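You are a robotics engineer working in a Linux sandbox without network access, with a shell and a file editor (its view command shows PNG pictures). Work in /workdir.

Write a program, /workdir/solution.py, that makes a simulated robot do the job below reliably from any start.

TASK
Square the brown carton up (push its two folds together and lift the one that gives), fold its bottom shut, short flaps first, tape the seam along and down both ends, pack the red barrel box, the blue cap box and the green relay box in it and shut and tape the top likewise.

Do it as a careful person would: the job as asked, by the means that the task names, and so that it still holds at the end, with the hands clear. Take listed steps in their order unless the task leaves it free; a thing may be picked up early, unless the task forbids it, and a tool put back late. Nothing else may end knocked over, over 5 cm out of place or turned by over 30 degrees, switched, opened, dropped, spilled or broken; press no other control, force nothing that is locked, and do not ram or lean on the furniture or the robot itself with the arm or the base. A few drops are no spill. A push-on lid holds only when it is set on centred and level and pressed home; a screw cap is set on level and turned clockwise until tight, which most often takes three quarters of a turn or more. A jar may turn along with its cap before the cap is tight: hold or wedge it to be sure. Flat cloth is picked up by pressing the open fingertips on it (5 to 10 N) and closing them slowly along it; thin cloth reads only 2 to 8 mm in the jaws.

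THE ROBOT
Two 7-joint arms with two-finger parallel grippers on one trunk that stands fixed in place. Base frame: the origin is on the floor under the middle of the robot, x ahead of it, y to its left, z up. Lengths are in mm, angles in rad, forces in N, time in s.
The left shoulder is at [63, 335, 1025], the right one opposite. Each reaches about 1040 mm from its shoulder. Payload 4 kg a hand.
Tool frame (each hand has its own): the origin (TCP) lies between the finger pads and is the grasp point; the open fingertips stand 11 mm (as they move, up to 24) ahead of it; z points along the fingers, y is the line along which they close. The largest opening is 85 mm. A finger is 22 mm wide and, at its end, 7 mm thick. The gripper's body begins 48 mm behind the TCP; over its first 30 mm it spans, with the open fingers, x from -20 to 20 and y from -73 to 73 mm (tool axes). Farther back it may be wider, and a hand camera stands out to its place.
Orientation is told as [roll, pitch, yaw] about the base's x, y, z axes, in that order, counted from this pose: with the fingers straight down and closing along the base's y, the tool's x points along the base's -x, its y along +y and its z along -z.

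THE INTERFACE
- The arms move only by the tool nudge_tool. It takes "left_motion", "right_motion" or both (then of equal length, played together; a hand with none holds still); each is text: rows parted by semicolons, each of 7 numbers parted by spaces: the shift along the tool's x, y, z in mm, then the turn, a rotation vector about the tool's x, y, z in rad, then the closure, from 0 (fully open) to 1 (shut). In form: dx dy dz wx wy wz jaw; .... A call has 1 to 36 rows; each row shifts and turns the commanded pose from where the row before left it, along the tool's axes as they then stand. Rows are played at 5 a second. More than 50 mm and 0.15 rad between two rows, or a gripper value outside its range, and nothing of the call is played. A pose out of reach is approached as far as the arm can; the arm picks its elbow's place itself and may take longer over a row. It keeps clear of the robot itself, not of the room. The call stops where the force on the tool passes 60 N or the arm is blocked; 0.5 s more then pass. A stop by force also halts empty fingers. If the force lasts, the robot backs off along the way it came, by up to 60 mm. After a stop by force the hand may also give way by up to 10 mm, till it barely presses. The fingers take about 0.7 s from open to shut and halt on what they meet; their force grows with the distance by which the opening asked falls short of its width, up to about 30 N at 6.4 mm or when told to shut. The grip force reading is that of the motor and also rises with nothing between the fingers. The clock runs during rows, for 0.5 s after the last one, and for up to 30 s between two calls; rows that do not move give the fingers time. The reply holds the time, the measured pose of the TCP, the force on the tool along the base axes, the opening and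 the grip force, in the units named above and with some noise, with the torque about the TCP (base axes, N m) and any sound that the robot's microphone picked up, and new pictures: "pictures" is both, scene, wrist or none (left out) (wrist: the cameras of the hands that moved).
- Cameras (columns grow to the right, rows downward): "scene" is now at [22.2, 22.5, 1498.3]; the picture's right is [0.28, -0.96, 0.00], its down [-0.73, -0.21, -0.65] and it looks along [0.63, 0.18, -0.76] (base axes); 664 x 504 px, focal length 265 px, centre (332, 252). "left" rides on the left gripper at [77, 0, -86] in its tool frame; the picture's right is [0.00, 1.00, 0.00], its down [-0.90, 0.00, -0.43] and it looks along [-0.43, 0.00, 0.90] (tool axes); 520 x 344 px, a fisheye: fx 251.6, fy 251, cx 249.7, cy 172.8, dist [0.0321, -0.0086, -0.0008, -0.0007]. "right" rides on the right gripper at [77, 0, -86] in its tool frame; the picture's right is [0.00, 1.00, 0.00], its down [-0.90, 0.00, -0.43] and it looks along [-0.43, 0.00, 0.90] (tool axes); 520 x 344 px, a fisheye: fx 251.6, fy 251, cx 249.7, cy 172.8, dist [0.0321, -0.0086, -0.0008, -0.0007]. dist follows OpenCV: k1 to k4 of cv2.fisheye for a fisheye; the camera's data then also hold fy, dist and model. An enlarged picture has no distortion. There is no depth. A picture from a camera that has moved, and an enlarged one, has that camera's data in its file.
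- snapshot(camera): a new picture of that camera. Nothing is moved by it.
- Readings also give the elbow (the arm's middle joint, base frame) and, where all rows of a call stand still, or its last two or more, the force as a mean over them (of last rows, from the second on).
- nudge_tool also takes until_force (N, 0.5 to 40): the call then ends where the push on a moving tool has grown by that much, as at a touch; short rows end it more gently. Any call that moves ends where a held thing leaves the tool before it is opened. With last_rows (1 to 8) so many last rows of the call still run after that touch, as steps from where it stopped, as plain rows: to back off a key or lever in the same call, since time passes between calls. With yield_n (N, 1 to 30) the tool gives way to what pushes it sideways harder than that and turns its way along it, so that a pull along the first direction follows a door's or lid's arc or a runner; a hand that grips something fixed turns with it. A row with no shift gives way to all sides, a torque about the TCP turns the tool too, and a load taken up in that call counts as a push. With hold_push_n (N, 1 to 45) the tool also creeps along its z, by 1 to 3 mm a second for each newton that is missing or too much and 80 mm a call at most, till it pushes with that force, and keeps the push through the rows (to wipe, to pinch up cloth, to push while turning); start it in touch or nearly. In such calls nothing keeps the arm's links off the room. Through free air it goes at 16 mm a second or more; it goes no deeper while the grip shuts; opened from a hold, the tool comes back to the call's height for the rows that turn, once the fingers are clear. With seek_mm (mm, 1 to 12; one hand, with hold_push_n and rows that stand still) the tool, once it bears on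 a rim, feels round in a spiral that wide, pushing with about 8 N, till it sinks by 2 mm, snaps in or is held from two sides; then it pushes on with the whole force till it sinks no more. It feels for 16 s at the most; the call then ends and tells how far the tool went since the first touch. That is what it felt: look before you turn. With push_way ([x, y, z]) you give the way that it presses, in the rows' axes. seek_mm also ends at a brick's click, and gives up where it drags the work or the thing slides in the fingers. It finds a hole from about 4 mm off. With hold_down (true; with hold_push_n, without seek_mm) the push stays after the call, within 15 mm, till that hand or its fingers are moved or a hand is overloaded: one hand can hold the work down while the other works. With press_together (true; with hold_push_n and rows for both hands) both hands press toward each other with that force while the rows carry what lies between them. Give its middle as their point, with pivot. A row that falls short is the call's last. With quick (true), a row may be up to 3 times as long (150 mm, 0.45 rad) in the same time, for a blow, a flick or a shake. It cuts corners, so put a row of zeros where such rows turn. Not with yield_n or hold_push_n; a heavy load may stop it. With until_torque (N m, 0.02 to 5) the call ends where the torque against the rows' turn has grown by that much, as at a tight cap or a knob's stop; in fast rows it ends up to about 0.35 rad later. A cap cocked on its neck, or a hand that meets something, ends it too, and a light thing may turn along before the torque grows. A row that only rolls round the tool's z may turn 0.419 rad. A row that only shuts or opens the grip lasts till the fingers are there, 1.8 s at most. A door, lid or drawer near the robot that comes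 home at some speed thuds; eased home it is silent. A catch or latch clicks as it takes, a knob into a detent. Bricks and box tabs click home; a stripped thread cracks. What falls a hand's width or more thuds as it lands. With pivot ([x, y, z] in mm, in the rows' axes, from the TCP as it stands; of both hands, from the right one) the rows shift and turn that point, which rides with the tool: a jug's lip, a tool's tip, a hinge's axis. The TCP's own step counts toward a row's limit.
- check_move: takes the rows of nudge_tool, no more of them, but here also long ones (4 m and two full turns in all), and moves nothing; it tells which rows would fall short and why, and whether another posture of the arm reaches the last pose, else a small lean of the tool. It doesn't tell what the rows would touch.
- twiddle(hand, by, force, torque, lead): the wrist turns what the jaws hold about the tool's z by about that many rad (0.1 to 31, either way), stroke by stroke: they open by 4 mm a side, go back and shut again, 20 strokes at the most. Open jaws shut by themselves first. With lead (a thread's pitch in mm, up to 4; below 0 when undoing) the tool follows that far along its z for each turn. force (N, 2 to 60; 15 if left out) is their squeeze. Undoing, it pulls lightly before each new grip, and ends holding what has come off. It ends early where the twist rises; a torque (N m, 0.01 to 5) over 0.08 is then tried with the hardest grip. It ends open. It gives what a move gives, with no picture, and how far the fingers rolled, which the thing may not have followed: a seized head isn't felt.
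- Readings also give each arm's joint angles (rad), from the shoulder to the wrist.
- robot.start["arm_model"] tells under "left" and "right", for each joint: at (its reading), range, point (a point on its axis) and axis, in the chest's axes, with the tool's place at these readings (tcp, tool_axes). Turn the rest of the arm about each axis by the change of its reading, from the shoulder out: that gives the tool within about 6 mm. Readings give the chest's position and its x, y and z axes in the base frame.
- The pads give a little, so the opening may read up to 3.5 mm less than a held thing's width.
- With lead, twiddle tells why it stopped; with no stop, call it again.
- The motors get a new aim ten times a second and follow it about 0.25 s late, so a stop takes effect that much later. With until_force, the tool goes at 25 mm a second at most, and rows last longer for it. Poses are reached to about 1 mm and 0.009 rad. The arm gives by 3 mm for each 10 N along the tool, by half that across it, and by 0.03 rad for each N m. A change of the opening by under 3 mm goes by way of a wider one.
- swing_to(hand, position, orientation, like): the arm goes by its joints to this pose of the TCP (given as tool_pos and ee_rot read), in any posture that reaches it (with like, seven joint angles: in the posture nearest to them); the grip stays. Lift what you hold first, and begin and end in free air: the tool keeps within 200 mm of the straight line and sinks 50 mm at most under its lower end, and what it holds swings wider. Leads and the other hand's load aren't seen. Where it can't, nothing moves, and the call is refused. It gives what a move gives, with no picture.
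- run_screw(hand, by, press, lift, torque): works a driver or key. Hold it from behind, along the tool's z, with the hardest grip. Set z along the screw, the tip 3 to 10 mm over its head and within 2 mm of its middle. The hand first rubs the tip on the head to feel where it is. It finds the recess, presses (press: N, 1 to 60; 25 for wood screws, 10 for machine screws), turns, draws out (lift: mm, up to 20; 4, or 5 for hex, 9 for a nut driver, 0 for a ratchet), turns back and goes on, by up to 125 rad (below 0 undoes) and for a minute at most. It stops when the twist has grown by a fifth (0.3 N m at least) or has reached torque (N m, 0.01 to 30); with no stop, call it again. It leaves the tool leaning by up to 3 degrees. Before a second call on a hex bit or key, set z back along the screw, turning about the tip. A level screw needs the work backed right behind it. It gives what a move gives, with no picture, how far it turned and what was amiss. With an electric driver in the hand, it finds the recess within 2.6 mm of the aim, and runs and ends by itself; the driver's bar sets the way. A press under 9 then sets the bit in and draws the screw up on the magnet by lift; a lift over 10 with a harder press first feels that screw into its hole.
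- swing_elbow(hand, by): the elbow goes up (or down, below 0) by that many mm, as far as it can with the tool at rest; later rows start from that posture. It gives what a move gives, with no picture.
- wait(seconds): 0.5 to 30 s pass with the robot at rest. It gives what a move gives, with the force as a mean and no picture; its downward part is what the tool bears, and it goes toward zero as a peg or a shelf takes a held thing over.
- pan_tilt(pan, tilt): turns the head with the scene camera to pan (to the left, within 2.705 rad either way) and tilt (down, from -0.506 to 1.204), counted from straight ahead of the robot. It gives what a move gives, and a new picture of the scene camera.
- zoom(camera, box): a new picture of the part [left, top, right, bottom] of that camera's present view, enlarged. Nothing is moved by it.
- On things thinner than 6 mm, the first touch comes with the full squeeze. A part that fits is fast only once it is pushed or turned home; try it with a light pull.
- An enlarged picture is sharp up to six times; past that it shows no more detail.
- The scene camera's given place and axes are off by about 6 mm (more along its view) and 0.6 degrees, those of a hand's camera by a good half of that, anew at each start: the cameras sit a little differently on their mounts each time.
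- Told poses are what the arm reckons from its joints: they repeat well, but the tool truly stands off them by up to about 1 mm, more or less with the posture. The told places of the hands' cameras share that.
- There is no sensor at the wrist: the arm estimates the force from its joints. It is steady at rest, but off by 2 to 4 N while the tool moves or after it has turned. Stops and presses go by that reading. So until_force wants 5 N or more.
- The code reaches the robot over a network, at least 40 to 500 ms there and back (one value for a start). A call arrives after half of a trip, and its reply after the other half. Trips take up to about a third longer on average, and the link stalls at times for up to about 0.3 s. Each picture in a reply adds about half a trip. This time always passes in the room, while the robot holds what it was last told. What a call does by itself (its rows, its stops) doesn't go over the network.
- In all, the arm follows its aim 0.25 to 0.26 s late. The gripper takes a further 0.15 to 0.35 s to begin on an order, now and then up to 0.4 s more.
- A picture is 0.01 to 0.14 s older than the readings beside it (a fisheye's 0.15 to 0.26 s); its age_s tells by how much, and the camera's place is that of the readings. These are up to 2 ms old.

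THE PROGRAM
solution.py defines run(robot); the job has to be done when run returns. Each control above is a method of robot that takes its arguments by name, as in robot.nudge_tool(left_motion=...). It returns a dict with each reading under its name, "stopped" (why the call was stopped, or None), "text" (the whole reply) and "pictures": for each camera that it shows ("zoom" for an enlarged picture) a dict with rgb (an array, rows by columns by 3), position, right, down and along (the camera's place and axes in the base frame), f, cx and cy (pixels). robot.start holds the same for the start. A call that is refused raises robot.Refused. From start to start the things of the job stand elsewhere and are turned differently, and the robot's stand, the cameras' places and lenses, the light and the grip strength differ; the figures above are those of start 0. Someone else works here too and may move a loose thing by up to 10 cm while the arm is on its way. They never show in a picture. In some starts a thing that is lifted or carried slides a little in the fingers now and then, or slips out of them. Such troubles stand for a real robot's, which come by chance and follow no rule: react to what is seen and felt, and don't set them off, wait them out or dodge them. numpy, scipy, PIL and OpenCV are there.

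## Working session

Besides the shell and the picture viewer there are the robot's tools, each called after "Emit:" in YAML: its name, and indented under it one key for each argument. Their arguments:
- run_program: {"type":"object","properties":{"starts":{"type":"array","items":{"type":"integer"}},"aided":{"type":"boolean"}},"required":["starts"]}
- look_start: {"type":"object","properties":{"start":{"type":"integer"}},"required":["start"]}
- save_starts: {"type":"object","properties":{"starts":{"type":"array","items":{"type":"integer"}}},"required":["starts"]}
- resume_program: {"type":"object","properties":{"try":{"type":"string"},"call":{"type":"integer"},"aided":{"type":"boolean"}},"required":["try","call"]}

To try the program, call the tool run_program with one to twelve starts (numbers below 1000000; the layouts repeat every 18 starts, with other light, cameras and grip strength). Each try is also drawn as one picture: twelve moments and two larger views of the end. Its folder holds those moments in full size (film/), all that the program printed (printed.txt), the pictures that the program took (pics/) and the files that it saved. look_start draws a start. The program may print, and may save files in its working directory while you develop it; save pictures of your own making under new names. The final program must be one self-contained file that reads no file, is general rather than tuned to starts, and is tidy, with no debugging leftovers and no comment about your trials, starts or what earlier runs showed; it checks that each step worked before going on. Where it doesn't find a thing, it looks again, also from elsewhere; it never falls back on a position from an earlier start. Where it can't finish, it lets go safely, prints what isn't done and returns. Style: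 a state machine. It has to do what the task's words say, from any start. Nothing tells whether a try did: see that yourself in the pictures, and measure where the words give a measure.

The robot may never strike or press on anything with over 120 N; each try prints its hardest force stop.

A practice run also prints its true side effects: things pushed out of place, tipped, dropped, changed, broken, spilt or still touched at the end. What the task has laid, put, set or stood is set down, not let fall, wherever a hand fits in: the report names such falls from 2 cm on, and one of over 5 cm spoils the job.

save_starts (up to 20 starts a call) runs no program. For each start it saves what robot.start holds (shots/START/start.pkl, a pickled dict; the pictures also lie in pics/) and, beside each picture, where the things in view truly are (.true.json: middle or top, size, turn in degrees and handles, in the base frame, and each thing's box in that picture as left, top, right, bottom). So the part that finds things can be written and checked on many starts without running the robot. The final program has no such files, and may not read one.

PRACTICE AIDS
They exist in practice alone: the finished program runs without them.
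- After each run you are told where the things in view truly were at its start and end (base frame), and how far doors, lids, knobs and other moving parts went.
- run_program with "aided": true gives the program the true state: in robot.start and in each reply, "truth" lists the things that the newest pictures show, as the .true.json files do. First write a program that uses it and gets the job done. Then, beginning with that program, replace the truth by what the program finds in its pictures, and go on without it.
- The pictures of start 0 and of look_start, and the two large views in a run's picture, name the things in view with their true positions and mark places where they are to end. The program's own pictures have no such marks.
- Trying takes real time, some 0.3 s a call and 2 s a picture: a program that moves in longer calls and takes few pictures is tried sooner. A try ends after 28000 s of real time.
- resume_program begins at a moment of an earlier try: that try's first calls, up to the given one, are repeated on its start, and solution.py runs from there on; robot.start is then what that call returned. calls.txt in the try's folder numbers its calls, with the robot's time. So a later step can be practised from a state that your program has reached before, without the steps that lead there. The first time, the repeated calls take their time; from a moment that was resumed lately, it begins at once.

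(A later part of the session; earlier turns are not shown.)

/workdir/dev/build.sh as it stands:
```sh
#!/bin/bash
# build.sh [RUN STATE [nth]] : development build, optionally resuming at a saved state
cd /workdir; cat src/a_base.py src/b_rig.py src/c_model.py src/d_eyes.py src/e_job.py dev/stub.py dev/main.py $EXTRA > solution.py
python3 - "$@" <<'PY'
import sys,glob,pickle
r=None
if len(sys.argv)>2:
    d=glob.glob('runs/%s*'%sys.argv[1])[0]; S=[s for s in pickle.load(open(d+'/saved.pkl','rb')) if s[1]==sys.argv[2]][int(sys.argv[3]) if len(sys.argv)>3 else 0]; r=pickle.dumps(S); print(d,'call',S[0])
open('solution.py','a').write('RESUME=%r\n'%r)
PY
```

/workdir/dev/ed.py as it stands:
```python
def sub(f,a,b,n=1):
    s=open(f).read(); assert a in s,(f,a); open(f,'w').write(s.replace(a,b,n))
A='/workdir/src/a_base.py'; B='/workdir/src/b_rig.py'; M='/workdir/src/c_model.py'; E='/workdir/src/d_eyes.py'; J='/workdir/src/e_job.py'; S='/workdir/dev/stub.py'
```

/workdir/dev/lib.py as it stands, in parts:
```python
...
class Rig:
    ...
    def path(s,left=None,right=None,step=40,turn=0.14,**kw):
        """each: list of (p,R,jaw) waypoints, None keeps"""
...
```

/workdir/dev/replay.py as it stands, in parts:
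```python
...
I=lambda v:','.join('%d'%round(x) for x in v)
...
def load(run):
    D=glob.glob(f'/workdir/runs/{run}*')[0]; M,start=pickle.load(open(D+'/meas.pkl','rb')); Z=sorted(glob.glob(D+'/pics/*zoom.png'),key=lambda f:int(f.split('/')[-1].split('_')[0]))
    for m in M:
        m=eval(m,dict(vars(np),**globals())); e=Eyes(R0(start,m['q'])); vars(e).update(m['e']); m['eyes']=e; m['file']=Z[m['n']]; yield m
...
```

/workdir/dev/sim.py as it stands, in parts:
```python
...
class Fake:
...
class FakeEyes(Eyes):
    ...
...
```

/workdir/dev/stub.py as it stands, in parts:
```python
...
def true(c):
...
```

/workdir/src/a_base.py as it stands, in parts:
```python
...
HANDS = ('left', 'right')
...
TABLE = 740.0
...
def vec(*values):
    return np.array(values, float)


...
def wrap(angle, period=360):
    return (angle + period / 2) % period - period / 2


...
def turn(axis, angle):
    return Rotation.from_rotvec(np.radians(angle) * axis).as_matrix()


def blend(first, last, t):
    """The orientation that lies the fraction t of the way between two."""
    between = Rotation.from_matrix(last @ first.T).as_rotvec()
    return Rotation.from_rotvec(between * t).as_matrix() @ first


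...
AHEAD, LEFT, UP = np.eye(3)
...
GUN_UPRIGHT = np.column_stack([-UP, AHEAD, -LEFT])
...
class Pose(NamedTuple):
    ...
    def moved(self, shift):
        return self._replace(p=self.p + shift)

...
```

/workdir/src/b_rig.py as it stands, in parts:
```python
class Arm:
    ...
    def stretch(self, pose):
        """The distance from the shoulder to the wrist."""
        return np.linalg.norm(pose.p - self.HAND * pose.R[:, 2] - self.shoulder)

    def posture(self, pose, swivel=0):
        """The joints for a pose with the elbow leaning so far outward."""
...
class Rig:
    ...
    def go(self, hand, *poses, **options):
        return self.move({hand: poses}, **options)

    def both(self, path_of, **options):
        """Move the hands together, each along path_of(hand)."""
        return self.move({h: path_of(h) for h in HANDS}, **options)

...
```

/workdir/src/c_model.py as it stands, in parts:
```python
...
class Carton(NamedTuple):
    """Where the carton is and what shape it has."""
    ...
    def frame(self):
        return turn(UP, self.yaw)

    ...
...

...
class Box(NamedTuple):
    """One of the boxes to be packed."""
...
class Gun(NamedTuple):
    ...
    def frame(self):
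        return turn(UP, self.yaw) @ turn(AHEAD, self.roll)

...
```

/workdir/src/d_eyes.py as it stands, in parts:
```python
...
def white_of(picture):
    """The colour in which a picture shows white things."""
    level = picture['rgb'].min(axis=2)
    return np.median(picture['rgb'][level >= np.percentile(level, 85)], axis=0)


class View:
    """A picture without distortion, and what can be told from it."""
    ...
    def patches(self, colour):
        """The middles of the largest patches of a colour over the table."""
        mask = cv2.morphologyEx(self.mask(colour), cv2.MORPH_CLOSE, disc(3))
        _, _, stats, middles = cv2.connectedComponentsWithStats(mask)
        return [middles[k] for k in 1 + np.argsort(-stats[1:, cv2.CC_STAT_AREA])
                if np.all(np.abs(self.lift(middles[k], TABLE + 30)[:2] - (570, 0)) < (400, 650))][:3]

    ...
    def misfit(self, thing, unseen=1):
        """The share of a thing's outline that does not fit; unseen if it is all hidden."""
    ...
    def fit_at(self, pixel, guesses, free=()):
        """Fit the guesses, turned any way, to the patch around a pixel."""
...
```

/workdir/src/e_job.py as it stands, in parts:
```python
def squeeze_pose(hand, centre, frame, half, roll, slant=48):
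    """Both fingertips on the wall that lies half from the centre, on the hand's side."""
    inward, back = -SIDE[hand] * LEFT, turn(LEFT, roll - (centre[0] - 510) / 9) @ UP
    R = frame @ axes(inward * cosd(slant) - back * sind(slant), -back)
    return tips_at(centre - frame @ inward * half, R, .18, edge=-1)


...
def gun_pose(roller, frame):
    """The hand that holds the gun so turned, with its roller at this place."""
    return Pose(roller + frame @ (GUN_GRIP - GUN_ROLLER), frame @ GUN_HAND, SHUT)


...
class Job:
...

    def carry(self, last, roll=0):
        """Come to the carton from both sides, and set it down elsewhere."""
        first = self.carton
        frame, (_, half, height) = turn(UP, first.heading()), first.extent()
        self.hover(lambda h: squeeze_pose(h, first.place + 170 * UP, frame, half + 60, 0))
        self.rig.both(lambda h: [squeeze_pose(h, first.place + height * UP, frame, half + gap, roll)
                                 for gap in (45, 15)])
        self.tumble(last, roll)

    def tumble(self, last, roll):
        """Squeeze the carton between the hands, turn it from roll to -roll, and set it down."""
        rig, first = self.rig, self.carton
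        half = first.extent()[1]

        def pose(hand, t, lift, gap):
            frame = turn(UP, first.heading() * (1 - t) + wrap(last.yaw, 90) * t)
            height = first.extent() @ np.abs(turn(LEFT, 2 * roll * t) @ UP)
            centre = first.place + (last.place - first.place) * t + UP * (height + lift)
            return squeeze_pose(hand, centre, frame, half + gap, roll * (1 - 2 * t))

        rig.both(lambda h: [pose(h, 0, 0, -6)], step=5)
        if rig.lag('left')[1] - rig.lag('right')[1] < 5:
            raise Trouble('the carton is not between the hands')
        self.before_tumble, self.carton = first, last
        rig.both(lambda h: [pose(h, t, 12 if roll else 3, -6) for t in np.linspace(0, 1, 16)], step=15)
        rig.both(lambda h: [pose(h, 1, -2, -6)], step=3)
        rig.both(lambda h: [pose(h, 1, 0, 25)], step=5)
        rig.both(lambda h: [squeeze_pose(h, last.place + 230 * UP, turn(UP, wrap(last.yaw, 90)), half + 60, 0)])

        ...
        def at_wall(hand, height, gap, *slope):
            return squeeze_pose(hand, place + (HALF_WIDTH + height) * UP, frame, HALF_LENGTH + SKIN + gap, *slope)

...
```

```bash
                ray = eyes.scene['position'] - behind
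                rig.swing(hand, tips_at(behind + ray * height / ray[2], axes(-UP, -ray), SHUT))
            sightings += filter(None, map(eyes.sight_tips, HANDS))
        eyes.calibrate(sightings)
        self.before_tumble = self.look()
        self.gun = self.gun_home = eyes.search(Gun(TABLE * UP, 0))
        eyes.note_drawings()
        self.loose = sorted((eyes.search(Box(colour, TABLE * UP, 0)) for colour in BOXES), key=lambda b: b.place[0])
        front, right = eyes.table_edge() + 128, self.gun.place[1]
        self.turning_spot = vec(max(front, 508), right + 378, TABLE)
        self.taping_spot = vec(front, max(right + 285, -85), TABLE)
        self.packing_spot = vec(max(front, 450), max(right + 285, -115), TABLE)
        return self.lay_out

    def lay_out(self):
        """Slide the flat carton to where both hands have room at its folds."""
        rig, flat = self.rig, self.look()
        goal = flat._replace(place=self.turning_spot, yaw=90)
        if distance(flat, goal) < 10 and abs(flat.yaw - goal.yaw) < 3:
            return self.square

        def pose(hand, t, height):
            carton = flat.toward(goal, t)
            tip = carton.place + carton.frame() @ vec(150 * SIDE[hand] - 75, 0, height - SIDE[hand])
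            return tips_at(tip, carton.frame() @ axes(-UP, SIDE[hand] * AHEAD), .35)

        self.hover(lambda h: pose(h, 0, 50))
        rig.both(lambda h: [pose(h, 0, 4)], step=6)
        rig.both(lambda h: [pose(h, t, 4) for t in np.linspace(0, 1, 6)], step=12)
        self.carton = goal
        return self.lay_out

    def square(self):
        """Push the folds together, lift the one that gives, and stand the tube bottom up."""
        rig, flat = self.rig, self.look('shear')
        place, frame = flat.place, turn(UP, flat.heading())
        opened = 90 - flat.shear if flat.shear < 80 else 2
        if opened == 2 and np.linalg.norm(place - self.turning_spot) > 25:
            return self.lay_out

        def at_fold(hand, angle, push=0):
            if hand == 'right':
                tip = vec(-12, push - FOLD - SHORT_WALL * cosd(angle) - 2 * SKIN * sind(angle),
                          SHORT_WALL * sind(angle) - 4.2 - np.clip(angle - 40, 0, 22))
                return tips_at(place + frame @ tip, frame @ axes(-UP, -LEFT), .35, edge=-1)
            lean = np.interp(angle, (45, 60, 75, 88), (0, 5, 15, 28))
            tip = vec(0, FOLD + 2 * SKIN * sind(angle) - push, 1 + 22 * sind(lean))
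            return tips_at(place + frame @ tip, frame @ turn(AHEAD, -lean) @ axes(-UP, LEFT), .35, edge=-1)

        def at_wall(hand, height, gap, *slope):
            return squeeze_pose(hand, place + (HALF_WIDTH + height) * UP, frame, HALF_LENGTH + SKIN + gap, *slope)

        def at_left_wall(angle, gap=1):
            return at_wall('left', -48, 0, -45).moved(frame @ turn(AHEAD, 90 - angle) @ vec(0, gap, 48))

        self.hover(lambda h: at_fold(h, opened, -10).moved(50 * UP))
        rig.both(lambda h: [at_fold(h, opened, -10)], guard=15)
        if opened == 2:
            rig.both(lambda h: [at_fold(h, 2, 20).moved(-1.5 * UP)], step=5)
        arc = ((6, 20), (12, 16), (20, 10), (30, 5), (45, 2), (60, 0), (75, 0), (88, 0))
        rig.both(lambda h: [at_fold(h, *point) for point in arc if point[0] > opened], step=8)
        if not self.eyes.measure([flat._replace(shear=2)]):
            rig.both(lambda h: [at_fold(h, angle, -5) for angle, _ in arc[::-1]], step=8)
            raise Trouble('the carton has not opened')
        self.carton = flat._replace(shear=40)
        rig.wait(CREASE_TIME)
        # Half open, the tube stands by itself while the left hand moves up its wall.
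        rig.both(lambda h: [at_fold(h, angle) for angle in (75, 60, 46)], step=8)
        rig.go('left', at_fold('left', 46, -8).moved(15 * UP), at_fold('left', 46, -8).moved(170 * UP))
        rig.swing('left', at_left_wall(46, 30).moved(130 * UP))
        rig.go('left', at_left_wall(46, 30), at_left_wall(46), step=12)
        angles = (53, 60, 68, 75, 82, 88)
        rig.move({'left': [at_left_wall(a) for a in angles], 'right': [at_fold('right', a) for a in angles]}, step=8)
        rig.go('right', *(at_wall('right', *spot) for spot in ((35, 1, 12, 70), (10, 1, 0), (0, 0, -45))), step=10)
        self.tumble(Carton('inverted', self.turning_spot, 90, shear=25), -45)
        return self.check_stance

    def check_stance(self):
        """See on which side the carton has come to rest, and go on from there."""
        self.park()
        self.carton = self.before_tumble = self.eyes.find(self.carton, self.before_tumble, free=('shear',))
        return {'lying': self.square, 'on end': self.turn_over, 'upright': self.turn_to_pack,
                'inverted': self.turn_over if self.carton.long else self.true_up}[self.carton.stance]

    def true_up(self):
        """Pinch both short flaps and shear the tube past square, so that it stays square."""
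        seen, goal = self.look('shear'), Carton('inverted', self.turning_spot, 90)
        if abs(seen.shear) < 3 + self.visits[self.true_up] and abs(seen.yaw - goal.yaw) < 10:
            self.done('square the carton')
            return self.fold_short

        def pose(hand, carton, height, jaw):
            across, lean = -carton.frame() @ carton.across(), 25 if hand == 'left' else 0
            point = carton.point(SIDE[hand] * HALF_LENGTH, 0, SHORT_HINGE + 62 + height)
            return Pose(point, axes(across * sind(lean) - UP * cosd(lean), across), jaw)

        past = goal._replace(yaw=70, shear=-46) if seen.shear > 0 else goal._replace(shear=-2 * seen.shear)
        self.steer(pose, past, goal)
        return self.true_up

    # Folding the flaps.

    def fold_short(self):
        """Fold the short flaps well past shut, so that they spring back to about level."""
        rig, carton = self.rig, self.look('shear')
        end = 130 if self.packed else 153
        self.hover(lambda h: on_flap(carton, 'short', h, 0, 20).moved(50 * UP))
        rig.both(lambda h: [on_flap(carton, 'short', h, 0, 20)], guard=15)
        rig.both(lambda h: [on_flap(carton, 'short', h, a) for a in np.linspace(0, end, 14)], touch=25)
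        self.release_flaps('short', end)
        # Lying flaps catch more light than the inside of the carton between them.
        spots = np.array([[self.carton.point(x + dx, y, SHORT_HINGE + 4) for dx in (-12, 0, 12) for y in (-60, -50)]
                          for x in (-75, 0, 75)])
        left, inside, right = np.median(self.eyes.view_of([self.carton]).colours_at(spots)[..., 0], axis=1)
        if min(left, right) < 1.3 * inside:
            self.carton = carton
            raise Trouble('the short flaps are not folded')
        return self.turn_to_tape

    def release_flaps(self, kind, angle):
        """Let two folded flaps take a set, and let them go."""
        rig, carton = self.rig, self.carton
        rig.wait(CREASE_TIME)
        rig.both(lambda h: [on_flap(carton, kind, h, a) for a in np.linspace(.8 * angle, angle / 2, 5)])
        rig.both(lambda h: [rig.aim[h].moved(80 * UP)])
        self.carton = carton._replace(**{kind: SET * angle})
        self.look()

    def taping_pose(self):
        """The carton with its seam turned so that the right arm reaches both ends."""
        yaw = ((512 if self.packed else 532) - self.taping_spot[0]) / 6.1
        return self.carton._replace(place=self.taping_spot, yaw=yaw, shear=0)

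    def stands_to_tape(self):
        goal = self.taping_pose()
        return distance(self.carton, goal) < 12 and abs(self.carton.yaw - goal.yaw) < 4

    def turn_by_flaps(self, goal):
        def pose(hand, carton, height, jaw):
            point = carton.point(60 * SIDE[hand] - 15, HALF_WIDTH * SIDE[hand], LONG_HINGE + 62 + height)
            return Pose(point, carton.frame() @ axes(-UP, AHEAD), jaw)

        self.look('shear')
        self.steer(pose, goal)

    def turn_to_tape(self):
        self.turn_by_flaps(self.taping_pose())
        return self.fold_long

    def fold_long(self):
        """Fold the long flaps down on the short ones."""
        rig, carton = self.rig, self.look('shear', 'long')

        def pose(hand, angle, gap=0):
            return on_flap(carton, 'long', hand, angle, gap)

        if distance(carton, self.taping_pose()) > 30 and carton.long < 10:
            return self.turn_to_tape
        self.hover(lambda h: pose(h, 0, 20).moved(50 * UP))
        rig.go('right', pose('right', 0, 20))
        if self.packed:
            # Over the boxes the short flaps take too little set, and would jam the long ones.
            # The left hand holds them down, and the carton still, until one long flap lies on them.
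            tip = carton.place + carton.frame() @ vec(0, 26, FLOOR + self.packed[-1].size()[2] - 8)
            hold = tips_at(tip, carton.frame() @ axes(-UP, LEFT), .75)
            rig.go('left', pose('left', 0, 20).moved(65 * UP), hold.moved(180 * UP), hold.moved(70 * UP))
            rig.go('left', hold, touch=20)
            rig.go('right', *(pose('right', a) for a in np.linspace(0, 60, 9)), step=4, guard=28)
            rig.go('left', hold.moved(180 * UP), pose('left', 0, 20).moved(65 * UP), step=15)
            rig.go('right', *(pose('right', a, (60 - a) / 4) for a in np.linspace(60, 90, 5)), step=12)
        rig.go('left', pose('left', 0, 20))
        hands = HANDS[:1] if self.packed else HANDS
        rig.move({h: [pose(h, a, -a / 18) for a in np.linspace(0, 90, 12)] for h in hands}, step=5, guard=28)
        self.release_flaps('long', 90)
        self.carton = self.eyes.find(self.carton, self.carton._replace(long=0), free=('long',))
        if self.carton.long < 35:
            raise Trouble('the long flaps are not folded')
        self.done(f'fold the {self.upper_side()} shut')
        return self.take_gun

    # Taping.

    def gun_is_home(self):
        self.gun = self.eyes.find(self.gun, self.gun._replace(roll=180 - self.gun.roll))
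        turned = wrap(self.gun.yaw - self.gun_home.yaw)
        return distance(self.gun, self.gun_home) < 35 and abs(turned) < 15 and self.gun.roll == 0

    def fetch_gun(self):
        """Slide a gun that has been moved or dropped back to its place."""
        self.park()
        if self.gun_is_home():
            return self.take_gun if self.to_do else None
        gun, home = self.gun, self.gun_home
        if gun.roll:
            raise Trouble('the tape gun lies on its wrong side')
        angle = np.clip(wrap(home.yaw - gun.yaw), -90, 90)
        facing = AHEAD if abs(wrap(gun.yaw + angle / 2)) < 90 else -AHEAD

        def pose(place, yaw, lift):
            moved = gun._replace(place=place + lift * UP, yaw=yaw)
            return Pose(moved.point(GUN_GRIP - 8 * AHEAD), axes(-UP, moved.frame() @ facing), .4)

        self.pick('right', gun, pose(gun.place, gun.yaw, 0), GUN_WIDTHS)
        self.put('right', pose(gun.place, gun.yaw, 2),
                 *(pose(home.place, gun.yaw + a, 2) for a in np.linspace(0, angle, 7)), jaw=.4)
        self.gun = gun._replace(place=home.place, yaw=gun.yaw + angle)
        return self.fetch_gun

    def take_gun(self):
        """Grip the gun's handle, and raise it with its roller down."""
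        self.look('shear', 'long')
        if not self.stands_to_tape():
            self.carry(self.taping_pose())
            return self.take_gun
        if not self.gun_is_home():
            return self.fetch_gun
        path = gun_raising(self.gun, 1)
        self.pick('right', self.gun, path[0].gripping(.4), GUN_WIDTHS)
        self.hub = self.eyes.hub()
        self.rig.go('right', *path, step=12)
        return self.tape

    def check_gun(self):
        if np.sum(self.eyes.hub() != self.hub) > .25 * np.sum(self.hub):
            raise Trouble('the tape gun has slid in the fingers')

    def tape(self):
        """Roll tape up the far end, along the seam and down the near end, and cut it there."""
        rig, carton, frame = self.rig, self.carton, self.carton.frame()
        wall = HALF_LENGTH + SKIN + ROLLER_RADIUS

        def at(x, z, lean, y=0):
            return gun_pose(carton.top(x, y, z), frame @ turn(LEFT, lean) @ GUN_UPRIGHT)

        def roll(*points, step=5):
            rig.go('right', *(at(*point) for point in points), step=step, guard=24)

        # The left hand holds the flaps down and the carton still, first ahead of the gun, then behind it.
        both_flaps = tips_at(carton.top(-85, 0, -10), frame @ axes(vec(.35, 0, -1), AHEAD), .3, edge=-1)
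        far_half = tips_at(carton.top(75, 20, -10), axes(vec(-.12, -.5, -.85), frame @ AHEAD), SHUT)
        self.check_gun()
        self.eyes.confirm(carton)
        rig.swing('left', both_flaps.moved(140 * UP))
        rig.go('left', both_flaps.moved(70 * UP))
        rig.go('left', both_flaps, step=8)
        for point in ((50, 50, 0, -170), (wall, 45, 10), (wall + 12, 10, 20), (wall + 5, -37, 45)):
            rig.go('right', at(*point), step=15)
            self.check_gun()
        roll((wall - 8, -40, 45), (wall - 13, 2, 45), step=4)
        roll((wall + 2, 0, 40), (wall + 2, 12, 15), (118, 18, 0), (103, 18, -8))
        self.check_gun()
        roll((103, 6, -8), (10, 6, -8), (10, 11, -8))
        rig.go('left', both_flaps.moved(40 * UP), both_flaps.moved(frame @ vec(0, 90, 50)),
               far_half.moved(frame @ vec(-100, 70, 50)), step=15)
        roll((10, 6, -8), (-60, 6, -8))
        rig.go('left', far_half.moved(frame @ vec(0, 40, 45)), far_half.moved(20 * UP), far_half, step=12)
        roll((-104, 6, -8), (-106, 17, -8))
        self.check_gun()
        roll((-120, 15, -50), (-wall - 4, 5, -72), (-wall - 4, -6, -72))
        roll((9 - wall, -13, -72), (13 - wall, -41, -72), step=4)
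        rig.heard.clear()
        for lean in (-50, -45, -41, -37, -33):
            rig.go('right', at(6 - wall, -38, lean))
            if 'snap' in rig.heard and 'rip' not in rig.heard:
                break
            rig.heard.clear()
        rig.go('right', at(-wall - 15, -38, lean), step=15)
        rig.go('left', far_half.moved(100 * UP), step=15)
        return self.lay_gun_down

    def lay_gun_down(self):
        """Take the gun off the carton and lay it in its place, feeling for the table in case it has slid."""
        rig, carton = self.rig, self.carton
        frame = rig.aim['right'].R @ GUN_HAND.T
        roller = rig.aim['right'].p + frame @ (GUN_ROLLER - GUN_GRIP - 20 * AHEAD)
        beside = carton.frame() @ LEFT * min(0, (carton.place - roller) @ carton.frame() @ LEFT - 150)
        if beside.any():
            clear = gun_pose(roller, blend(frame, carton.frame() @ GUN_UPRIGHT, .4))
            rig.go('right', clear, clear.moved(beside + 30 * UP), step=15)
        path = gun_raising(self.gun_home, LIFT_OFF)[::-1]
        rig.go('right', path[0].moved(120 * UP), step=15)
        rig.go('right', path[0], touch=8)
        slid = (rig.aim['right'].p - path[0].p)[2] / sind(90 * LIFT_OFF)
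        self.gun = self.gun_home
        self.put('right', *(pose.moved(-slid * pose.R @ GUN_HAND.T @ AHEAD) for pose in path), jaw=.4)
        return self.inspect_tape

    def inspect_tape(self):
        """See that tape covers the seam and runs down both ends; else tape again."""
        carton, end = self.look('shear', 'long'), HALF_LENGTH + SKIN
        view, across = self.eyes.view_of([carton]), carton.frame() @ LEFT
        faintest = min(view.contrast(carton.top(-100, 0, 0), carton.top(100, 0, 0), across),
                       view.contrast(carton.top(-end, 0, -15), carton.top(-end, 0, -48), across))
        if faintest > TAPE_CONTRAST:
            behind = Pose(carton.top(end, 0, 45), carton.frame() @ axes(vec(0, .4, -1), AHEAD), .5)
            self.rig.swing('right', behind.moved(50 * UP))
            self.rig.go('right', self.rig.within_reach('right', behind))
            view = self.eyes.from_hand('right')
            faintest = view.contrast(carton.top(end, 0, -15), carton.top(end, 0, -48), across)
        if faintest <= TAPE_CONTRAST:
            print(f'inspect_tape: the {self.upper_side()} is not wholly taped')
            return self.take_gun
        self.carton = carton._replace(short=90, long=90)
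        self.done(f'tape the {self.upper_side()}')
        return self.fetch_gun if self.packed else self.turn_over

    # Packing.

    def turn_over(self):
        """Give the carton a quarter turn toward standing on its taped bottom."""
        carton = self.before_tumble = self.look()
        if abs(carton.place[0] - self.turning_spot[0]) > 55:
            self.carry(carton._replace(place=self.turning_spot, yaw=0))
        else:
            self.carry(Carton('on end' if carton.stance == 'inverted' else 'upright', self.turning_spot, 0), 45)
        return self.check_stance

    def turn_to_pack(self):
        self.turn_by_flaps(Carton('upright', self.packing_spot, 90))
        return self.take_box

    def in_carton(self, y, z, jaw):
        """The hand with a box so far to the left of the carton's middle and above its floor."""
        frame = turn(UP, self.carton.yaw - 90)
        return Pose(self.carton.place + frame @ vec(0, y, FLOOR + BOX_GRIP + z), frame @ BOX_HAND, jaw)

    def take_box(self):
        """Pick up the next box, or first draw it to where the hand has room and reach."""
        rig, carton = self.rig, self.look('shear')
        if np.linalg.norm(carton.place - self.packing_spot) > 30 or abs(carton.yaw - 90) > 10:
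            return self.turn_to_pack
        if not self.loose:
            return self.fold_short
        try:
            box = self.loose[0] = self.eyes.find(*self.loose[0].on_each_side())
        except Trouble:
            return self.look_inside
        grasp = box.grasp()
        cramped = np.all(np.abs(box.place - carton.place)[:2] < (HALF_WIDTH + 90, HALF_LENGTH + 90))
        if cramped or rig.arms['left'].stretch(grasp.moved(20 * UP)) > 720:
            way = unit(vec(450, carton.place[1] + 400, TABLE) - box.place)
            grasp = Pose(grasp.p + 3 * UP, turn(np.cross(UP, way), 20) @ axes(-UP, grasp.R[:, 0]), grasp.jaw)
            self.pick('left', box, grasp, BOX_WIDTHS)
            self.put('left', grasp.moved(5 * UP), grasp.moved(70 * way + 5 * UP), grasp.moved(70 * way), jaw=grasp.jaw)
            self.loose[0] = box._replace(place=box.place + 70 * way)
            return self.take_box
        self.pick('left', box, grasp, BOX_WIDTHS)
        return self.pack_box

    def look_inside(self):
        """Look for a box that is not on the table in the carton."""
        raise Trouble(f'the {self.loose[0].name} is not to be seen')

    def pack_box(self):
        """Set the box down in the carton: the first on the right, the next on the left, the last between."""
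        rig, y = self.rig, (-36, 36, 0)[len(self.packed)]
        over = self.in_carton(0, 185, SHUT)
        raised = rig.aim['left'].moved(UP * (over.p - rig.aim['left'].p)[2])
        rig.go('left', rig.within_reach('left', raised), over.moved(260 * LEFT), step=20)
        self.carton = self.eyes.find(self.carton)
        rig.go('left', self.in_carton(0, 185, SHUT), step=20)
        rig.go('left', self.in_carton(.8 * y, 120, SHUT), guard=10)
        rig.go('left', self.in_carton(y, 60, SHUT), guard=10)
        rig.go('left', self.in_carton(y, -2, SHUT), touch=10)
        self.put('left', rig.aim['left'].moved(UP), jaw=.33)
        self.packed.append(self.loose.pop(0))
        self.done(f'pack the {self.packed[-1].name}')
        rig.go('left', rig.aim['left'].moved(36 * UP), self.in_carton(0, 70, .33), step=10)
        if len(self.packed) == 2:
            # Opening fingers part the two boxes without pushing the carton.
            rig.go('left', self.in_carton(0, 70, .95))
            if not rig.go('left', self.in_carton(0, 4, .95), touch=10):
                rig.go('left', *(self.in_carton(0, reach_of_tips(jaw) - 20, jaw) for jaw in np.linspace(.8, 0, 9)))
                rig.go('left', self.in_carton(0, 0, .33))
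        rig.go('left', self.in_carton(0, 200, .33), step=20)
        return self.take_box

    def put_box_back(self):
        rig, grasp = self.rig, self.loose[0].grasp()
        self.park()
        rig.swing('left', grasp.gripping(SHUT).moved(80 * UP))
        rig.go('left', grasp.gripping(SHUT), touch=8)
        self.put('left', rig.aim['left'], jaw=grasp.jaw)
EOF
python3 - <<'EOF'
import sys; sys.path.insert(0,'/workdir/dev')
from ed import *
sub(A,"import itertools\n","import collections\nimport itertools\n")
sub(A,"CREASE_TIME = 12  # seconds for which a fold is held so that it takes a set\n","CREASE_TIME = 12  # seconds for which a fold is held so that it takes a set\nSET = .6  # the share of a fold that then stays\nTAPE_CONTRAST = .08\n")
sub(A,"def turn(axis, angle):","def distance(thing, other):\n    return np.linalg.norm(thing.place - other.place)\n\n\ndef turn(axis, angle):")
sub(A,"GUN_UPRIGHT = np.column_stack([-UP, AHEAD, -LEFT])\n","""GUN_UPRIGHT = np.column_stack([-UP, AHEAD, -LEFT])
GUN_WIDTHS = (18, 25)
LIFT_OFF = .7  # how far the gun is raised when its roller leaves the table

BOX_GRIP = 30.0
BOX_HAND = turn(LEFT, -10) @ axes(-UP, AHEAD)
BOX_WIDTHS = (25, 51)
""")
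sub(M,"    colour = 'brown'\n","    colour, name = 'brown', 'carton'\n")
sub(M,"    colour = 'orange and red'\n","    colour, name = 'orange and red', 'tape gun'\n")
sub(M,"    def toward(self, other, t):",'''    def top(self, x, y, z):
        """A point given along, across and up from the middle of the upper seam."""
        return self.point(x, y, LONG_HINGE + SKIN + z)

    def toward(self, other, t):''')
sub(M,"    def size(self):",'''    @property
    def name(self):
        return f'{self.colour} box'

    def on_each_side(self):
        return [self._replace(roll=(self.roll + roll) % 360) for roll in range(0, 360, 90)]

    def grasp(self):
        return Pose(self.place + BOX_GRIP * UP, turn(UP, 38 + wrap(self.yaw - 38, 180)) @ BOX_HAND, .2)

    def size(self):''')
sub(B,"""        reply = getattr(self.robot, control)(**arguments)
""","""        try:
            reply = getattr(self.robot, control)(**arguments)
        except self.robot.Refused as refusal:
            raise Trouble(f'{control} was refused: {refusal}') from refusal
""")
sub(B,'''    def move(self, paths, step=30, touch=None):
        """Pass through the poses at step mm a row; True if a touch ended the move."""
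        rows = self.subdivide(paths, step)
        options = {} if touch is None else {'until_force': touch}''','''    def move(self, paths, step=30, touch=None, guard=None):
        """Pass through the poses at step mm a row.

        A push of touch newtons ends the move and gives True; one of guard newtons is a trouble.
        """
        rows = self.subdivide(paths, step)
        options = {'until_force': touch or guard} if touch or guard else {}''')
sub(J,"state = self.step(state)","state = state()")
sub(J,"    def step(self, state):\n        return state()\n\n","")
EOF
cat > dev/stub.py <<'EOF'


import builtins, pickle, sys, functools
_log=open('log.txt','w'); _tr=open('trace.txt','w')
def log(*a): builtins.print(*a,file=_log,flush=True)
def print(*a): log('!!',*a,'@%d'%NC[0])
np.set_printoptions(precision=1,suppress=True,linewidth=200)
_call=Rig.call; TRUTH={}; NC=[0]; SAVED=[]; MEAS=[]; INHAND={}; LAST={'z':0}
NAMES={'red':'red barrel box','blue':'blue cap box','green':'green relay box','orange and red':'red tape gun'}
I=lambda v:','.join('%d'%round(x) for x in v)
def _line():
    f=sys._getframe(); out=[]
    while f:
        if isinstance(f.f_locals.get('self'),Job) and f.f_code.co_name!='run': out.append('%s:%d'%(f.f_code.co_name,f.f_lineno-f.f_code.co_firstlineno))
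        f=f.f_back
    return '/'.join(out[::-1])
def _flaps():
    out=[]
    for n,t in sorted(TRUTH.items()):
        if 'now' in t and abs(t['now'])>4.5 and abs(t['now']-90)>4.5 and n not in('right wall','back wall'): out.append(''.join(w[0] for w in n.split()).upper().replace('BF','b').replace('TF','t')+'=%.0f'%t['now'])
        elif n=='brown carton': out.insert(0,'C%s y%g t%s'%(I(t['centre']),t['yaw'],t.get('tilt')))
    return ' '.join(out)
def call(s,control,**kw):
    NC[0]+=1; o=_call(s,control,**kw); LAST['z']+=control=='zoom'
    if 'truth' in o:
        TRUTH.clear()
        for t in o['truth']: TRUTH[t['name'].replace('brown carton ','')]=t
    if 'left_elbow' in o:
        builtins.print(NC[0],control[:7],_line(),'t%.0f'%o['time_s'],*['%s p%s q%s F%s w%.0f|'%(h[0],I(s.measured(h,0).p),I(s.joints(h)*100),I(s.force(h)),s.width(h)) for h in HANDS],_flaps(),o.get('heard',''),(o.get('stopped') or '')[:40],file=_tr,flush=True)
        for h in HANDS:
            if not s.held[h]: INHAND.pop(h,None); continue
            m=s.measured(h,0); c=[(np.linalg.norm(vec(*TRUTH[n]['centre'])-m.p),n) for n in NAMES.values() if n in TRUTH]
            if h not in INHAND and c and min(c)[0]<90: INHAND[h]=[min(c)[1],vec(0,0,14*(h=='left'))]
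            if h in INHAND and INHAND[h][0] in TRUTH:
                t=TRUTH[INHAND[h][0]]; d=(GUN_HAND if h=='right' else np.eye(3))@m.R.T@(t['centre']-m.p)+(GUN_GRIP if h=='right' else 0)
                if np.linalg.norm(((d-INHAND[h][1])*(1,0,1)))>4: log('  INHAND',t['name'][:9],I(d),'tilt',t.get('tilt'),'@%d'%NC[0],_line(),'w%.0f'%s.width(h)); INHAND[h][1]=d
        if 'thud' in str(o.get('heard')): log('  THUD',NC[0],_line())
    if o.get('stopped') and 'left the tool' not in o['stopped']: log('  STOP',NC[0],_line(),o['stopped'][:60])
    return o
Rig.call=call
def true(c):
    T=TRUTH
    try:
        if not isinstance(c,Carton): t=T[NAMES[c.colour]]; return c._replace(place=vec(*t['centre'][:2],TABLE),yaw=c.yaw+wrap(t['yaw']-c.yaw))
        if c.stance=='lying': t=T['brown carton']; return c._replace(place=vec(*t['centre'][:2],TABLE),yaw=t['yaw']+180)
        m=(vec(*T['brown carton']['centre'])+T['back wall']['centre'])/2; m[2]=TABLE
        if c.stance=='on end': return c._replace(place=m)
        v=vec(*T['brown carton']['centre'])-T['back wall']['centre']; yaw=c.yaw+wrap(T['brown carton']['yaw']-c.yaw,180)
        return c._replace(place=m,yaw=yaw,shear=wrap(yaw+90-np.degrees(np.arctan2(v[1],v[0])),180))
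    except KeyError: return None
_fit=View.fit
def fit(v,g,free=()):
    r=_fit(v,g,free); who=sys._getframe(1).f_code.co_name
    if who=='fit_at': return r
    s=LAST['job'].eyes; t=true(r); m=v.misfit(r,who!='confirm')
    with np.printoptions(precision=4,threshold=10**9): MEAS.append(repr(dict(n=LAST['z']-1,state=LAST['state'],who=who,g=g,free=free,t=t,r=r,m=m,q={h:s.rig.joints(h) for h in HANDS},e={k:v for k,v in vars(s).items() if k not in('rig','scene')})))
    pickle.dump((MEAS,{k:s.rig.robot.start[k] for k in('arm_model','chest position')}),open('meas.pkl','wb'))
    e=[] if t is None else [*(r.place-t.place)[:2],r.yaw-t.yaw]
    log('  SEE' if m>.17 or max(np.abs(e+[0]))>5.5 else '  see',who[0],getattr(r,'stance',r.colour)[:6],I([*r.place[:2],*r[r._fields.index('yaw'):]]),'m%.2f'%m,'e'+I(e)); return r
View.fit=fit
_cal=Eyes.calibrate
def cal(s,S): _cal(s,S); log('  cal' if len(S)==6 else '  CAL',len(S),s.offset,'edge',s.table_edge())
Eyes.calibrate=cal
_con=View.contrast
def con(v,*a): c=_con(v,*a); log('  C%.2f'%c); return c
View.contrast=con
_hub=Eyes.hub
def hub(s):
    h=_hub(s); r=LAST['job'].hub
    if LAST['state']!='take_gun': log('  H%.0f'%(100*np.sum(h!=r)/max(r.sum(),1)))
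    return h
Eyes.hub=hub
def _state(f):
    @functools.wraps(f)
    def g(job):
        s=job.eyes; log('==',f.__name__,NC[0]); LAST.update(state=f.__name__,job=job)
        d={k:v for k,v in vars(job).items() if k not in('rig','eyes','visits','interrupted','hub')}; e={k:v for k,v in vars(s).items() if k not in('rig','scene')}
        with np.printoptions(precision=4,threshold=10**9): SAVED.append((NC[0],f.__name__,repr((d,e,s.rig.held,{h:s.rig.aim[h].jaw for h in HANDS}))))
        pickle.dump(SAVED,open('saved.pkl','wb'))
        try: return f(job)
        except Trouble as t:
            import traceback; log('  AT','/'.join('%s:%d'%(fr.f_code.co_name,n-fr.f_code.co_firstlineno) for fr,n in list(traceback.walk_tb(t.__traceback__))[1:3])); raise
    return g
for _n in 'recover survey lay_out square check_stance true_up fold_short turn_to_tape fold_long fetch_gun flip_gun take_gun tape lay_gun_down inspect_tape turn_over turn_to_pack take_box look_inside pack_box'.split():
    if hasattr(Job,_n): setattr(Job,_n,_state(getattr(Job,_n)))
EOF
cat > dev/main.py <<'EOF'


def run(robot):
    robot.start.setdefault('pictures',{}); job=Job(robot); state=job.survey
    if RESUME:
        n,name,r=pickle.loads(RESUME); NC[0]=n; d,e,job.rig.held,jaw=eval(r,dict(vars(np),**globals())); vars(job).update(d); vars(job.eyes).update(e); state=getattr(job,name); job.eyes.turn_head(0,.9)
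        for h in HANDS: job.rig.aim[h]=job.rig.aim[h].gripping(jaw[h])
    job.run(state)
EOF
sed -i 's#src/d_eyes.py dev/stub.py src/e_job.py dev/main.py#src/d_eyes.py src/e_job.py dev/stub.py dev/main.py $EXTRA#' dev/build.sh
cat > dev/logs.py <<'EOF'
import sys,glob,re
R=sorted(glob.glob('/workdir/runs/*')); pre=sys.argv[1] if len(sys.argv)>1 else R[-1].split('/')[-1][:3]
AB=dict(survey='sv',lay_out='lo',square='sq',check_stance='cs',true_up='tu',fold_short='fs',turn_to_tape='tt',fold_long='fl',take_gun='tg',tape='T',lay_gun_down='lg',inspect_tape='it',turn_over='to',turn_to_pack='tp',take_box='tb',pack_box='pb',fetch_gun='fg',recover='rec')
for d in R:
    if not d.split('/')[-1].startswith(pre): continue
    out=[]
    for l in open(d+'/log.txt'):
        w=l.split()
        if w[0]=='==': out.append(AB.get(w[1],w[1]))
        elif w[0] not in('see','cal') or len(sys.argv)>2: out.append(' '.join(w) if len(w)==1 else '['+' '.join(w)[:150]+']')
    print(d.split('/')[-1],' '.join(out))
EOF
python3 - <<'EOF'
import sys; sys.path.insert(0,'/workdir/dev')
from ed import *
F='/workdir/dev/sim.py'
sub(F,"'dev/stub.py','src/e_job.py'","'src/e_job.py'")
sub(F,"def layout(s):","NAMES={'red':'red barrel box','blue':'blue cap box','green':'green relay box','orange and red':'red tape gun'}\ndef layout(s):")
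s=open(F).read(); a=s.index('class FakeEyes'); b=s.index("    lim=dict(")
s=s[:a]+'''class FakeView:
    def contrast(s,*a): return 1
    def colours_at(s,p): return np.ones(p.shape)*vec(3,1,3)[:,None,None]
class FakeEyes(Eyes):
    def sight_tips(s,h): return None
    def calibrate(s,S): pass
    def note_drawings(s): pass
    def confirm(s,t): pass
    def view_of(s,t): return FakeView()
    from_hand=view_of
    def hub(s): return np.ones(3)
    def table_edge(s): return s.rig.robot.LAYOUT['red tape gun']['centre'][0]-211
    def search(s,c,*a,**k):
        T=s.rig.robot.LAYOUT; s.scene={'position':vec(25,0,1495)}; t=T[NAMES.get(c.colour,'brown carton')]
        return c._replace(place=vec(*t['centre'][:2],TABLE),yaw=t['yaw']+180*isinstance(c,Carton))
    def measure(s,g,free=()): return g[0]._replace(place=g[0].place+NOISE*vec(*RNG.uniform(-1,1,2),0),yaw=g[0].yaw+NOISE*RNG.uniform(-.5,.5))
NOISE=float(os.environ.get('NOISE',0)); RNG=np.random.default_rng(int(os.environ.get('SEED',0)))
ns['Eyes']=FakeEyes; _lag=Rig.lag; Rig.lag=lambda s,h:_lag(s,h)+3*SIDE[h]*LEFT
Rig.width=lambda s,h: s.held[h] or ({'left':45,'right':22}[h] if sys._getframe(1).f_code.co_name=='pick' else 4) if hasattr(s,'held') else 85
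def one(n):
    f=Fake(n); job=f.job=Job(f); msg=''; state=job.survey; seq=[]
    try:
        while state: f.state=state.__name__; seq.append(f.state); job.visits[state]+=1; state=state(); assert len(seq)<80
    except Exception as e: msg='FAIL %s %r line %s'%(f.state,e,[t.lineno for t in traceback.extract_tb(e.__traceback__) if 'e_job' in t.filename])
'''+s[b:].replace("NC[0]","len(seq)")
open(F,'w').write(s)
EOF
export OMP_NUM_THREADS=1 OPENBLAS_NUM_THREADS=1; python3 dev/sim.py
```

```text
0 n34/14  gap=-6(fold_long:382) leaf=3(tape:461)
1 n36/8  gap=-6(fold_long:382) leaf=-9(tape:461) handle_x=46(tape:450)
2 n34/12  gap=-5(fold_long:382)
3 n34/10  gap=-5(fold_long:382) leaf=5(tape:461)
4 n34/11  gap=-6(fold_long:382) leaf=-2(tape:461)
5 n36/9  gap=-6(fold_long:382) leaf=12(tape:461) handle_x=46(tape:450)
6 n34/10  gap=-6(fold_long:382) leaf=-3(tape:461)
7 n36/8  j6l=2(fold_long:387) near=2(turn_over:161) lim6r=2(lay_gun_down:493) gap=-5(fold_long:382) handle_x=14(tape:450)
8 n35/8  j6l=4(take_box:191) gap=-6(fold_long:382) wall=27(survey:125) leaf=-9(tape:461) handle_x=46(tape:450)
9 n34/10  gap=-6(fold_long:382)
10 n34/16  far=5(tape:482) gap=-5(fold_long:382) leaf=17(tape:461)
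11 n34/12  gap=-6(fold_long:382) leaf=12(tape:461)
12 n34/10  gap=-5(fold_long:382)
13 n34/9  gap=-5(fold_long:382) leaf=-3(tape:461)
14 n36/8  j6l=2(fold_long:387) near=2(turn_over:161) lim6r=2(lay_gun_down:493) gap=-6(fold_long:382) leaf=-6(tape:461) handle_x=14(tape:450)
15 n34/12  gap=-5(fold_long:382) leaf=6(tape:461)
16 n34/10  gap=-6(fold_long:382) leaf=13(tape:461)
17 n34/9  gap=-6(fold_long:382) leaf=16(tape:461)
```

```bash
cd /workdir; sed -n '493p' src/e_job.py; python3 - <<'EOF'
import sys; sys.path.insert(0,'/workdir/dev')
from ed import *
sub(J,"turn(LEFT, roll - (centre[0] - 510) / 9) @ UP","turn(LEFT, roll) @ UP")
sub(J,'''    def carry(self, last, roll=0):
        """Come to the carton from both sides, and set it down elsewhere."""
        first = self.carton
''','''    def carry(self, last, angle=0):
        """Come to the carton from both sides, and set it down elsewhere, tumbled by an angle."""
        first = self.carton
        roll = (510 - first.place[0]) / (9 if angle else 5.5) - angle / 2
''')
sub(J,"        self.tumble(last, roll)\n","        self.tumble(last, roll, angle)\n")
sub(J,'''    def tumble(self, last, roll):
        """Squeeze the carton between the hands, turn it from roll to -roll, and set it down."""''','''    def tumble(self, last, roll, angle):
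        """Squeeze the carton between the hands, roll them on by an angle, and set it down."""''')
sub(J,"turn(LEFT, 2 * roll * t)","turn(LEFT, angle * t)")
sub(J,"roll * (1 - 2 * t))","roll + angle * t)")
sub(J,"12 if roll else 3","12 if angle else 3")
sub(J,"        opened = 90 - flat.shear if flat.shear < 80 else 2\n","        opened, roll = 90 - flat.shear if flat.shear < 80 else 2, (510 - place[0]) / 9 - 45\n")
sub(J,"at_wall('left', -48, 0, -45)","at_wall('left', -48, 0, roll)")
sub(J,"""        rig.go('right', *(at_wall('right', *spot) for spot in ((35, 1, 12, 70), (10, 1, 0), (0, 0, -45))), step=10)
        self.tumble(Carton('inverted', self.turning_spot, 90, shear=25), -45)""","""        down_the_wall = (35, 1, roll + 57, 70), (10, 1, roll + 45), (0, 0, roll)
        rig.go('right', *(at_wall('right', *spot) for spot in down_the_wall), step=10)
        self.tumble(Carton('inverted', self.turning_spot, 90, shear=25), roll, 90)""")
sub(J,"self.turning_spot, 0), 45)","self.turning_spot, 0), -90)")
sub(J,"eyes.table_edge() + 128","eyes.table_edge() + 125")
sub(J,"(wall + 5, -37, 45)","(wall + 4, -37, 40)")
sub(J,"roll((wall - 8, -40, 45), (wall - 13, 2, 45), step=4)","roll((wall - 9, -40, 42), (wall - 13, 2, 45), step=4)")
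sub(J,"far_half.moved(100 * UP), step=15","far_half.moved(60 * UP), step=15")
EOF
export OMP_NUM_THREADS=1 OPENBLAS_NUM_THREADS=1; python3 dev/sim.py 1 7 10 2; NOISE=3 python3 dev/sim.py 1 7 10 2 14 8
```

```text
            rig.go('right', clear, clear.moved(beside + 30 * UP), step=15)
1 n36/8  gap=-6(fold_long:384) leaf=7(tape:463) handle_x=44(tape:452)
7 n15/5 FAIL turn_over Trouble('a pose is out of reach of the left arm') line [529, 161, 137] lim6r=2(lay_gun_down:495) gap=3(tape:469) handle_x=21(tape:452)
10 n34/17  gap=-5(fold_long:384)
2 n34/12  gap=-5(fold_long:384)
1 n36/8  gap=-6(fold_long:384) leaf=11(tape:463) handle_x=39(tape:452)
7 n15/5 FAIL turn_over Trouble('a pose is out of reach of the left arm') line [529, 161, 137] near=8(turn_over:136) lim6r=2(lay_gun_down:495) gap=4(tape:469) handle_x=22(tape:452)
10 n34/17  gap=-5(fold_long:384)
2 n34/12  gap=-5(fold_long:384)
14 n15/5 FAIL turn_over Trouble('a pose is out of reach of the left arm') line [529, 161, 137] near=9(turn_over:136) lim6r=0(lay_gun_down:495) gap=4(tape:469) handle_x=27(tape:452)
8 n36/8  j6l=2(take_box:192) gap=-6(fold_long:384) wall=27(survey:125) leaf=10(tape:463) handle_x=39(tape:452)
```

```bash
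cd /workdir; python3 - <<'EOF'
import sys; sys.path.insert(0,'/workdir/dev'); sys.argv=sys.argv[:1]
from sim import *
f=Fake(0)
for x,y,yaw in ((372,-85,26),(422,-46,18)):
  for slant in (48,60):
    out=[]
    for roll in (-15,-5,5,15,25,35):
        m=[]
        for h in HANDS:
            P=[squeeze_pose(h,vec(x,y,TABLE+z),turn(UP,yaw),78+g,r,slant) for z,g,r in ((230,40,roll),(170,40,roll),(124,15,roll),(50,15,roll))]
            A=f.A[h]; m+=['%d/%d'%(min(A.stretch(p) for p in P)-243,min(204-100*A.posture(p)[5] for p in P))]
        out.append('%d:'%roll+','.join(m))
    print(x,slant,*out)
c=Carton('upright',vec(372,-85,TABLE),23); A=f.A['right']
for st in ('upright','inverted'):
  c=c._replace(stance=st)
  for lean in (-40,-24):
    print(st,lean,['%d/%d'%(A.stretch(p)-243,204-100*A.posture(p,30)[5]) for p in [gun_pose(c.top(x,y,z),turn(UP,a)@turn(LEFT,lean)@GUN_UPRIGHT) for x,y,z,a in ((-153,0,-23,23),(-153,-150,7,23),(-153,-150,-23,23),(-153,-150,7,5),(-153,-150,7,35))]])
EOF
```

```text
372 48 -15:-44/96,159/75 -5:-33/107,192/66 5:-15/115,228/54 15:7/118,263/42 25:34/117,298/29 35:54/104,331/15
372 60 -15:9/149,122/92 -5:19/160,165/79 5:36/150,209/64 15:58/131,252/49 25:85/113,294/32 35:113/98,333/16
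422 48 -15:-15/108,161/86 -5:14/124,198/75 5:48/127,237/62 15:83/111,275/48 25:118/97,312/34 35:148/83,347/19
422 60 -15:19/152,134/103 -5:50/148,180/87 5:85/127,227/70 15:122/108,273/52 25:159/91,317/34 35:195/75,357/16
upright -40 ['54/78', '159/26', '167/30', '100/49', '194/13']
upright -24 ['71/69', '172/24', '179/28', '115/45', '205/12']
inverted -40 ['34/65', '150/14', '152/20', '90/35', '186/1']
inverted -24 ['53/58', '164/14', '166/18', '106/33', '198/2']
```

```bash
cd /workdir; python3 - <<'EOF'
import sys; sys.path.insert(0,'/workdir/dev')
from ed import *
sub(J,"first.place + 170 * UP, frame, half + 60, 0))","first.place + 170 * UP, frame, half + 50, roll + angle / 2, 60))")
sub(J,"for gap in (45, 15)]","for gap in (35, 15)]")
sub(J,"""        rig.both(lambda h: [squeeze_pose(h, last.place + 230 * UP, turn(UP, wrap(last.yaw, 90)), half + 60, 0)])""","""        over, frame = last.place + 230 * UP, turn(UP, wrap(last.yaw, 90))
        rig.both(lambda h: [squeeze_pose(h, over, frame, half + 50, roll + angle / 2, 60)])""")
sub(J,"blend(frame, carton.frame() @ GUN_UPRIGHT, .4)","blend(frame, GUN_UPRIGHT, .5)")
EOF
export OMP_NUM_THREADS=1 OPENBLAS_NUM_THREADS=1; NOISE=3 python3 dev/sim.py 1 7 10 2 14 8; dev/build.sh
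cd dev; python3 - <<'EOF'
from replay import *
import time
sys.argv=sys.argv[:1]
# box search on the start pictures and roll confusion on zooms
N={'red':'red barrel box','blue':'blue cap box','green':'green relay box'}
for n in range(18):
    o=pickle.load(open(f'/workdir/shots/{n}/start.pkl','rb')); d=json.load(open(glob.glob(f'/workdir/shots/{n}/pics/*scene.true.json')[0])); T={t['name']:t for t in (d if isinstance(d,list) else d['things'])}
    p=o['pictures']['scene']; v=View(p,white_of(p)); out=[]
    for c in N:
        if N[c] not in T: continue
        t0=time.time(); F=sorted((v.fit_at(q,[Box(c,TABLE*UP,0)]) for q in v.patches(c)),key=v.misfit)
        out+=['%s %s m%.2f'%(c[0],I([*(F[0].place-T[N[c]]['centre'])[:2],wrap(F[0].yaw-T[N[c]]['yaw'])]),v.misfit(F[0])) if F else c+' none']
    print(n,*out,'%.1fs'%(time.time()-t0))
EOF
```

```text
1 n36/11  gap=-6(fold_long:385) leaf=11(tape:464) handle_x=39(tape:453)
7 n36/11  j6l=2(fold_long:390) lim6r=3(tape:464) gap=-5(fold_long:385) handle_x=7(tape:453)
10 n34/18  far=10(turn_over:181) gap=-5(fold_long:385)
2 n34/14  gap=-5(fold_long:385)
14 n36/11  j6l=1(fold_long:390) lim6r=5(tape:464) gap=-6(fold_long:385) leaf=11(tape:464) handle_x=5(tape:453)
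8 n36/11  j6l=2(take_box:193) gap=-6(fold_long:385) wall=27(survey:125) leaf=10(tape:464) handle_x=39(tape:453)
0 r -14,-657,-115 m0.20 b 11,11,-104 m0.78 g -42,-965,24 m0.54 0.6s
1 r 52,-734,-65 m0.19 b 15,6,18 m0.77 g 13,-3,27 m0.62 0.2s
2 r 42,-750,-159 m0.22 b -7,-1,-129 m0.88 g 51,-961,-8 m0.55 0.4s
3 r 73,-786,109 m0.22 b 1,1,-17 m0.67 g -2,-5,12 m0.70 0.2s
4 r 64,-705,-155 m0.20 b 10,5,11 m0.57 g 9,5,-178 m0.70 0.7s
5 r 31,-749,-50 m0.17 b 9,-2,5 m0.64 g 4,-2,-166 m0.65 0.6s
6 r 76,-608,108 m0.20 b -1,9,7 m0.74 g -46,-889,-138 m0.58 0.4s
7 r 44,-685,-47 m0.15 b -11,27,31 m0.76 g -4,0,-25 m0.71 0.4s
8 r 70,-679,-125 m0.24 b 13,-11,-42 m0.84 g 34,-881,-91 m0.57 0.4s
9 r 0,-789,-57 m0.17 b -15,-11,-6 m0.59 g -15,-7,18 m0.48 0.2s
10 r 75,-636,150 m0.19 b 12,9,-15 m0.59 g 12,9,1 m0.53 0.2s
11 r 77,-745,-113 m0.24 b -32,22,-105 m0.99 g 22,-1029,-125 m0.58 0.4s
12 r 2,-770,-81 m0.24 b -3,-12,-178 m0.80 g -6,-23,-24 m0.79 0.2s
13 r -129,-560,7 m0.24 b -2,-5,-15 m0.75 g 77,-1072,-165 m0.57 0.7s
14 r -126,-683,3 m0.14 b -12,-8,-8 m0.65 g -10,-13,19 m0.65 0.2s
15 r -2,-751,149 m0.21 b 13,23,-87 m0.94 g 31,11,-73 m0.68 0.2s
16 r 16,-749,-90 m0.22 b 12,-45,111 m0.97 g 2,19,53 m0.87 0.2s
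17 r 13,-772,-27 m0.22 b 1,-17,15 m0.64 g -4,-8,26 m0.58 0.3s
```

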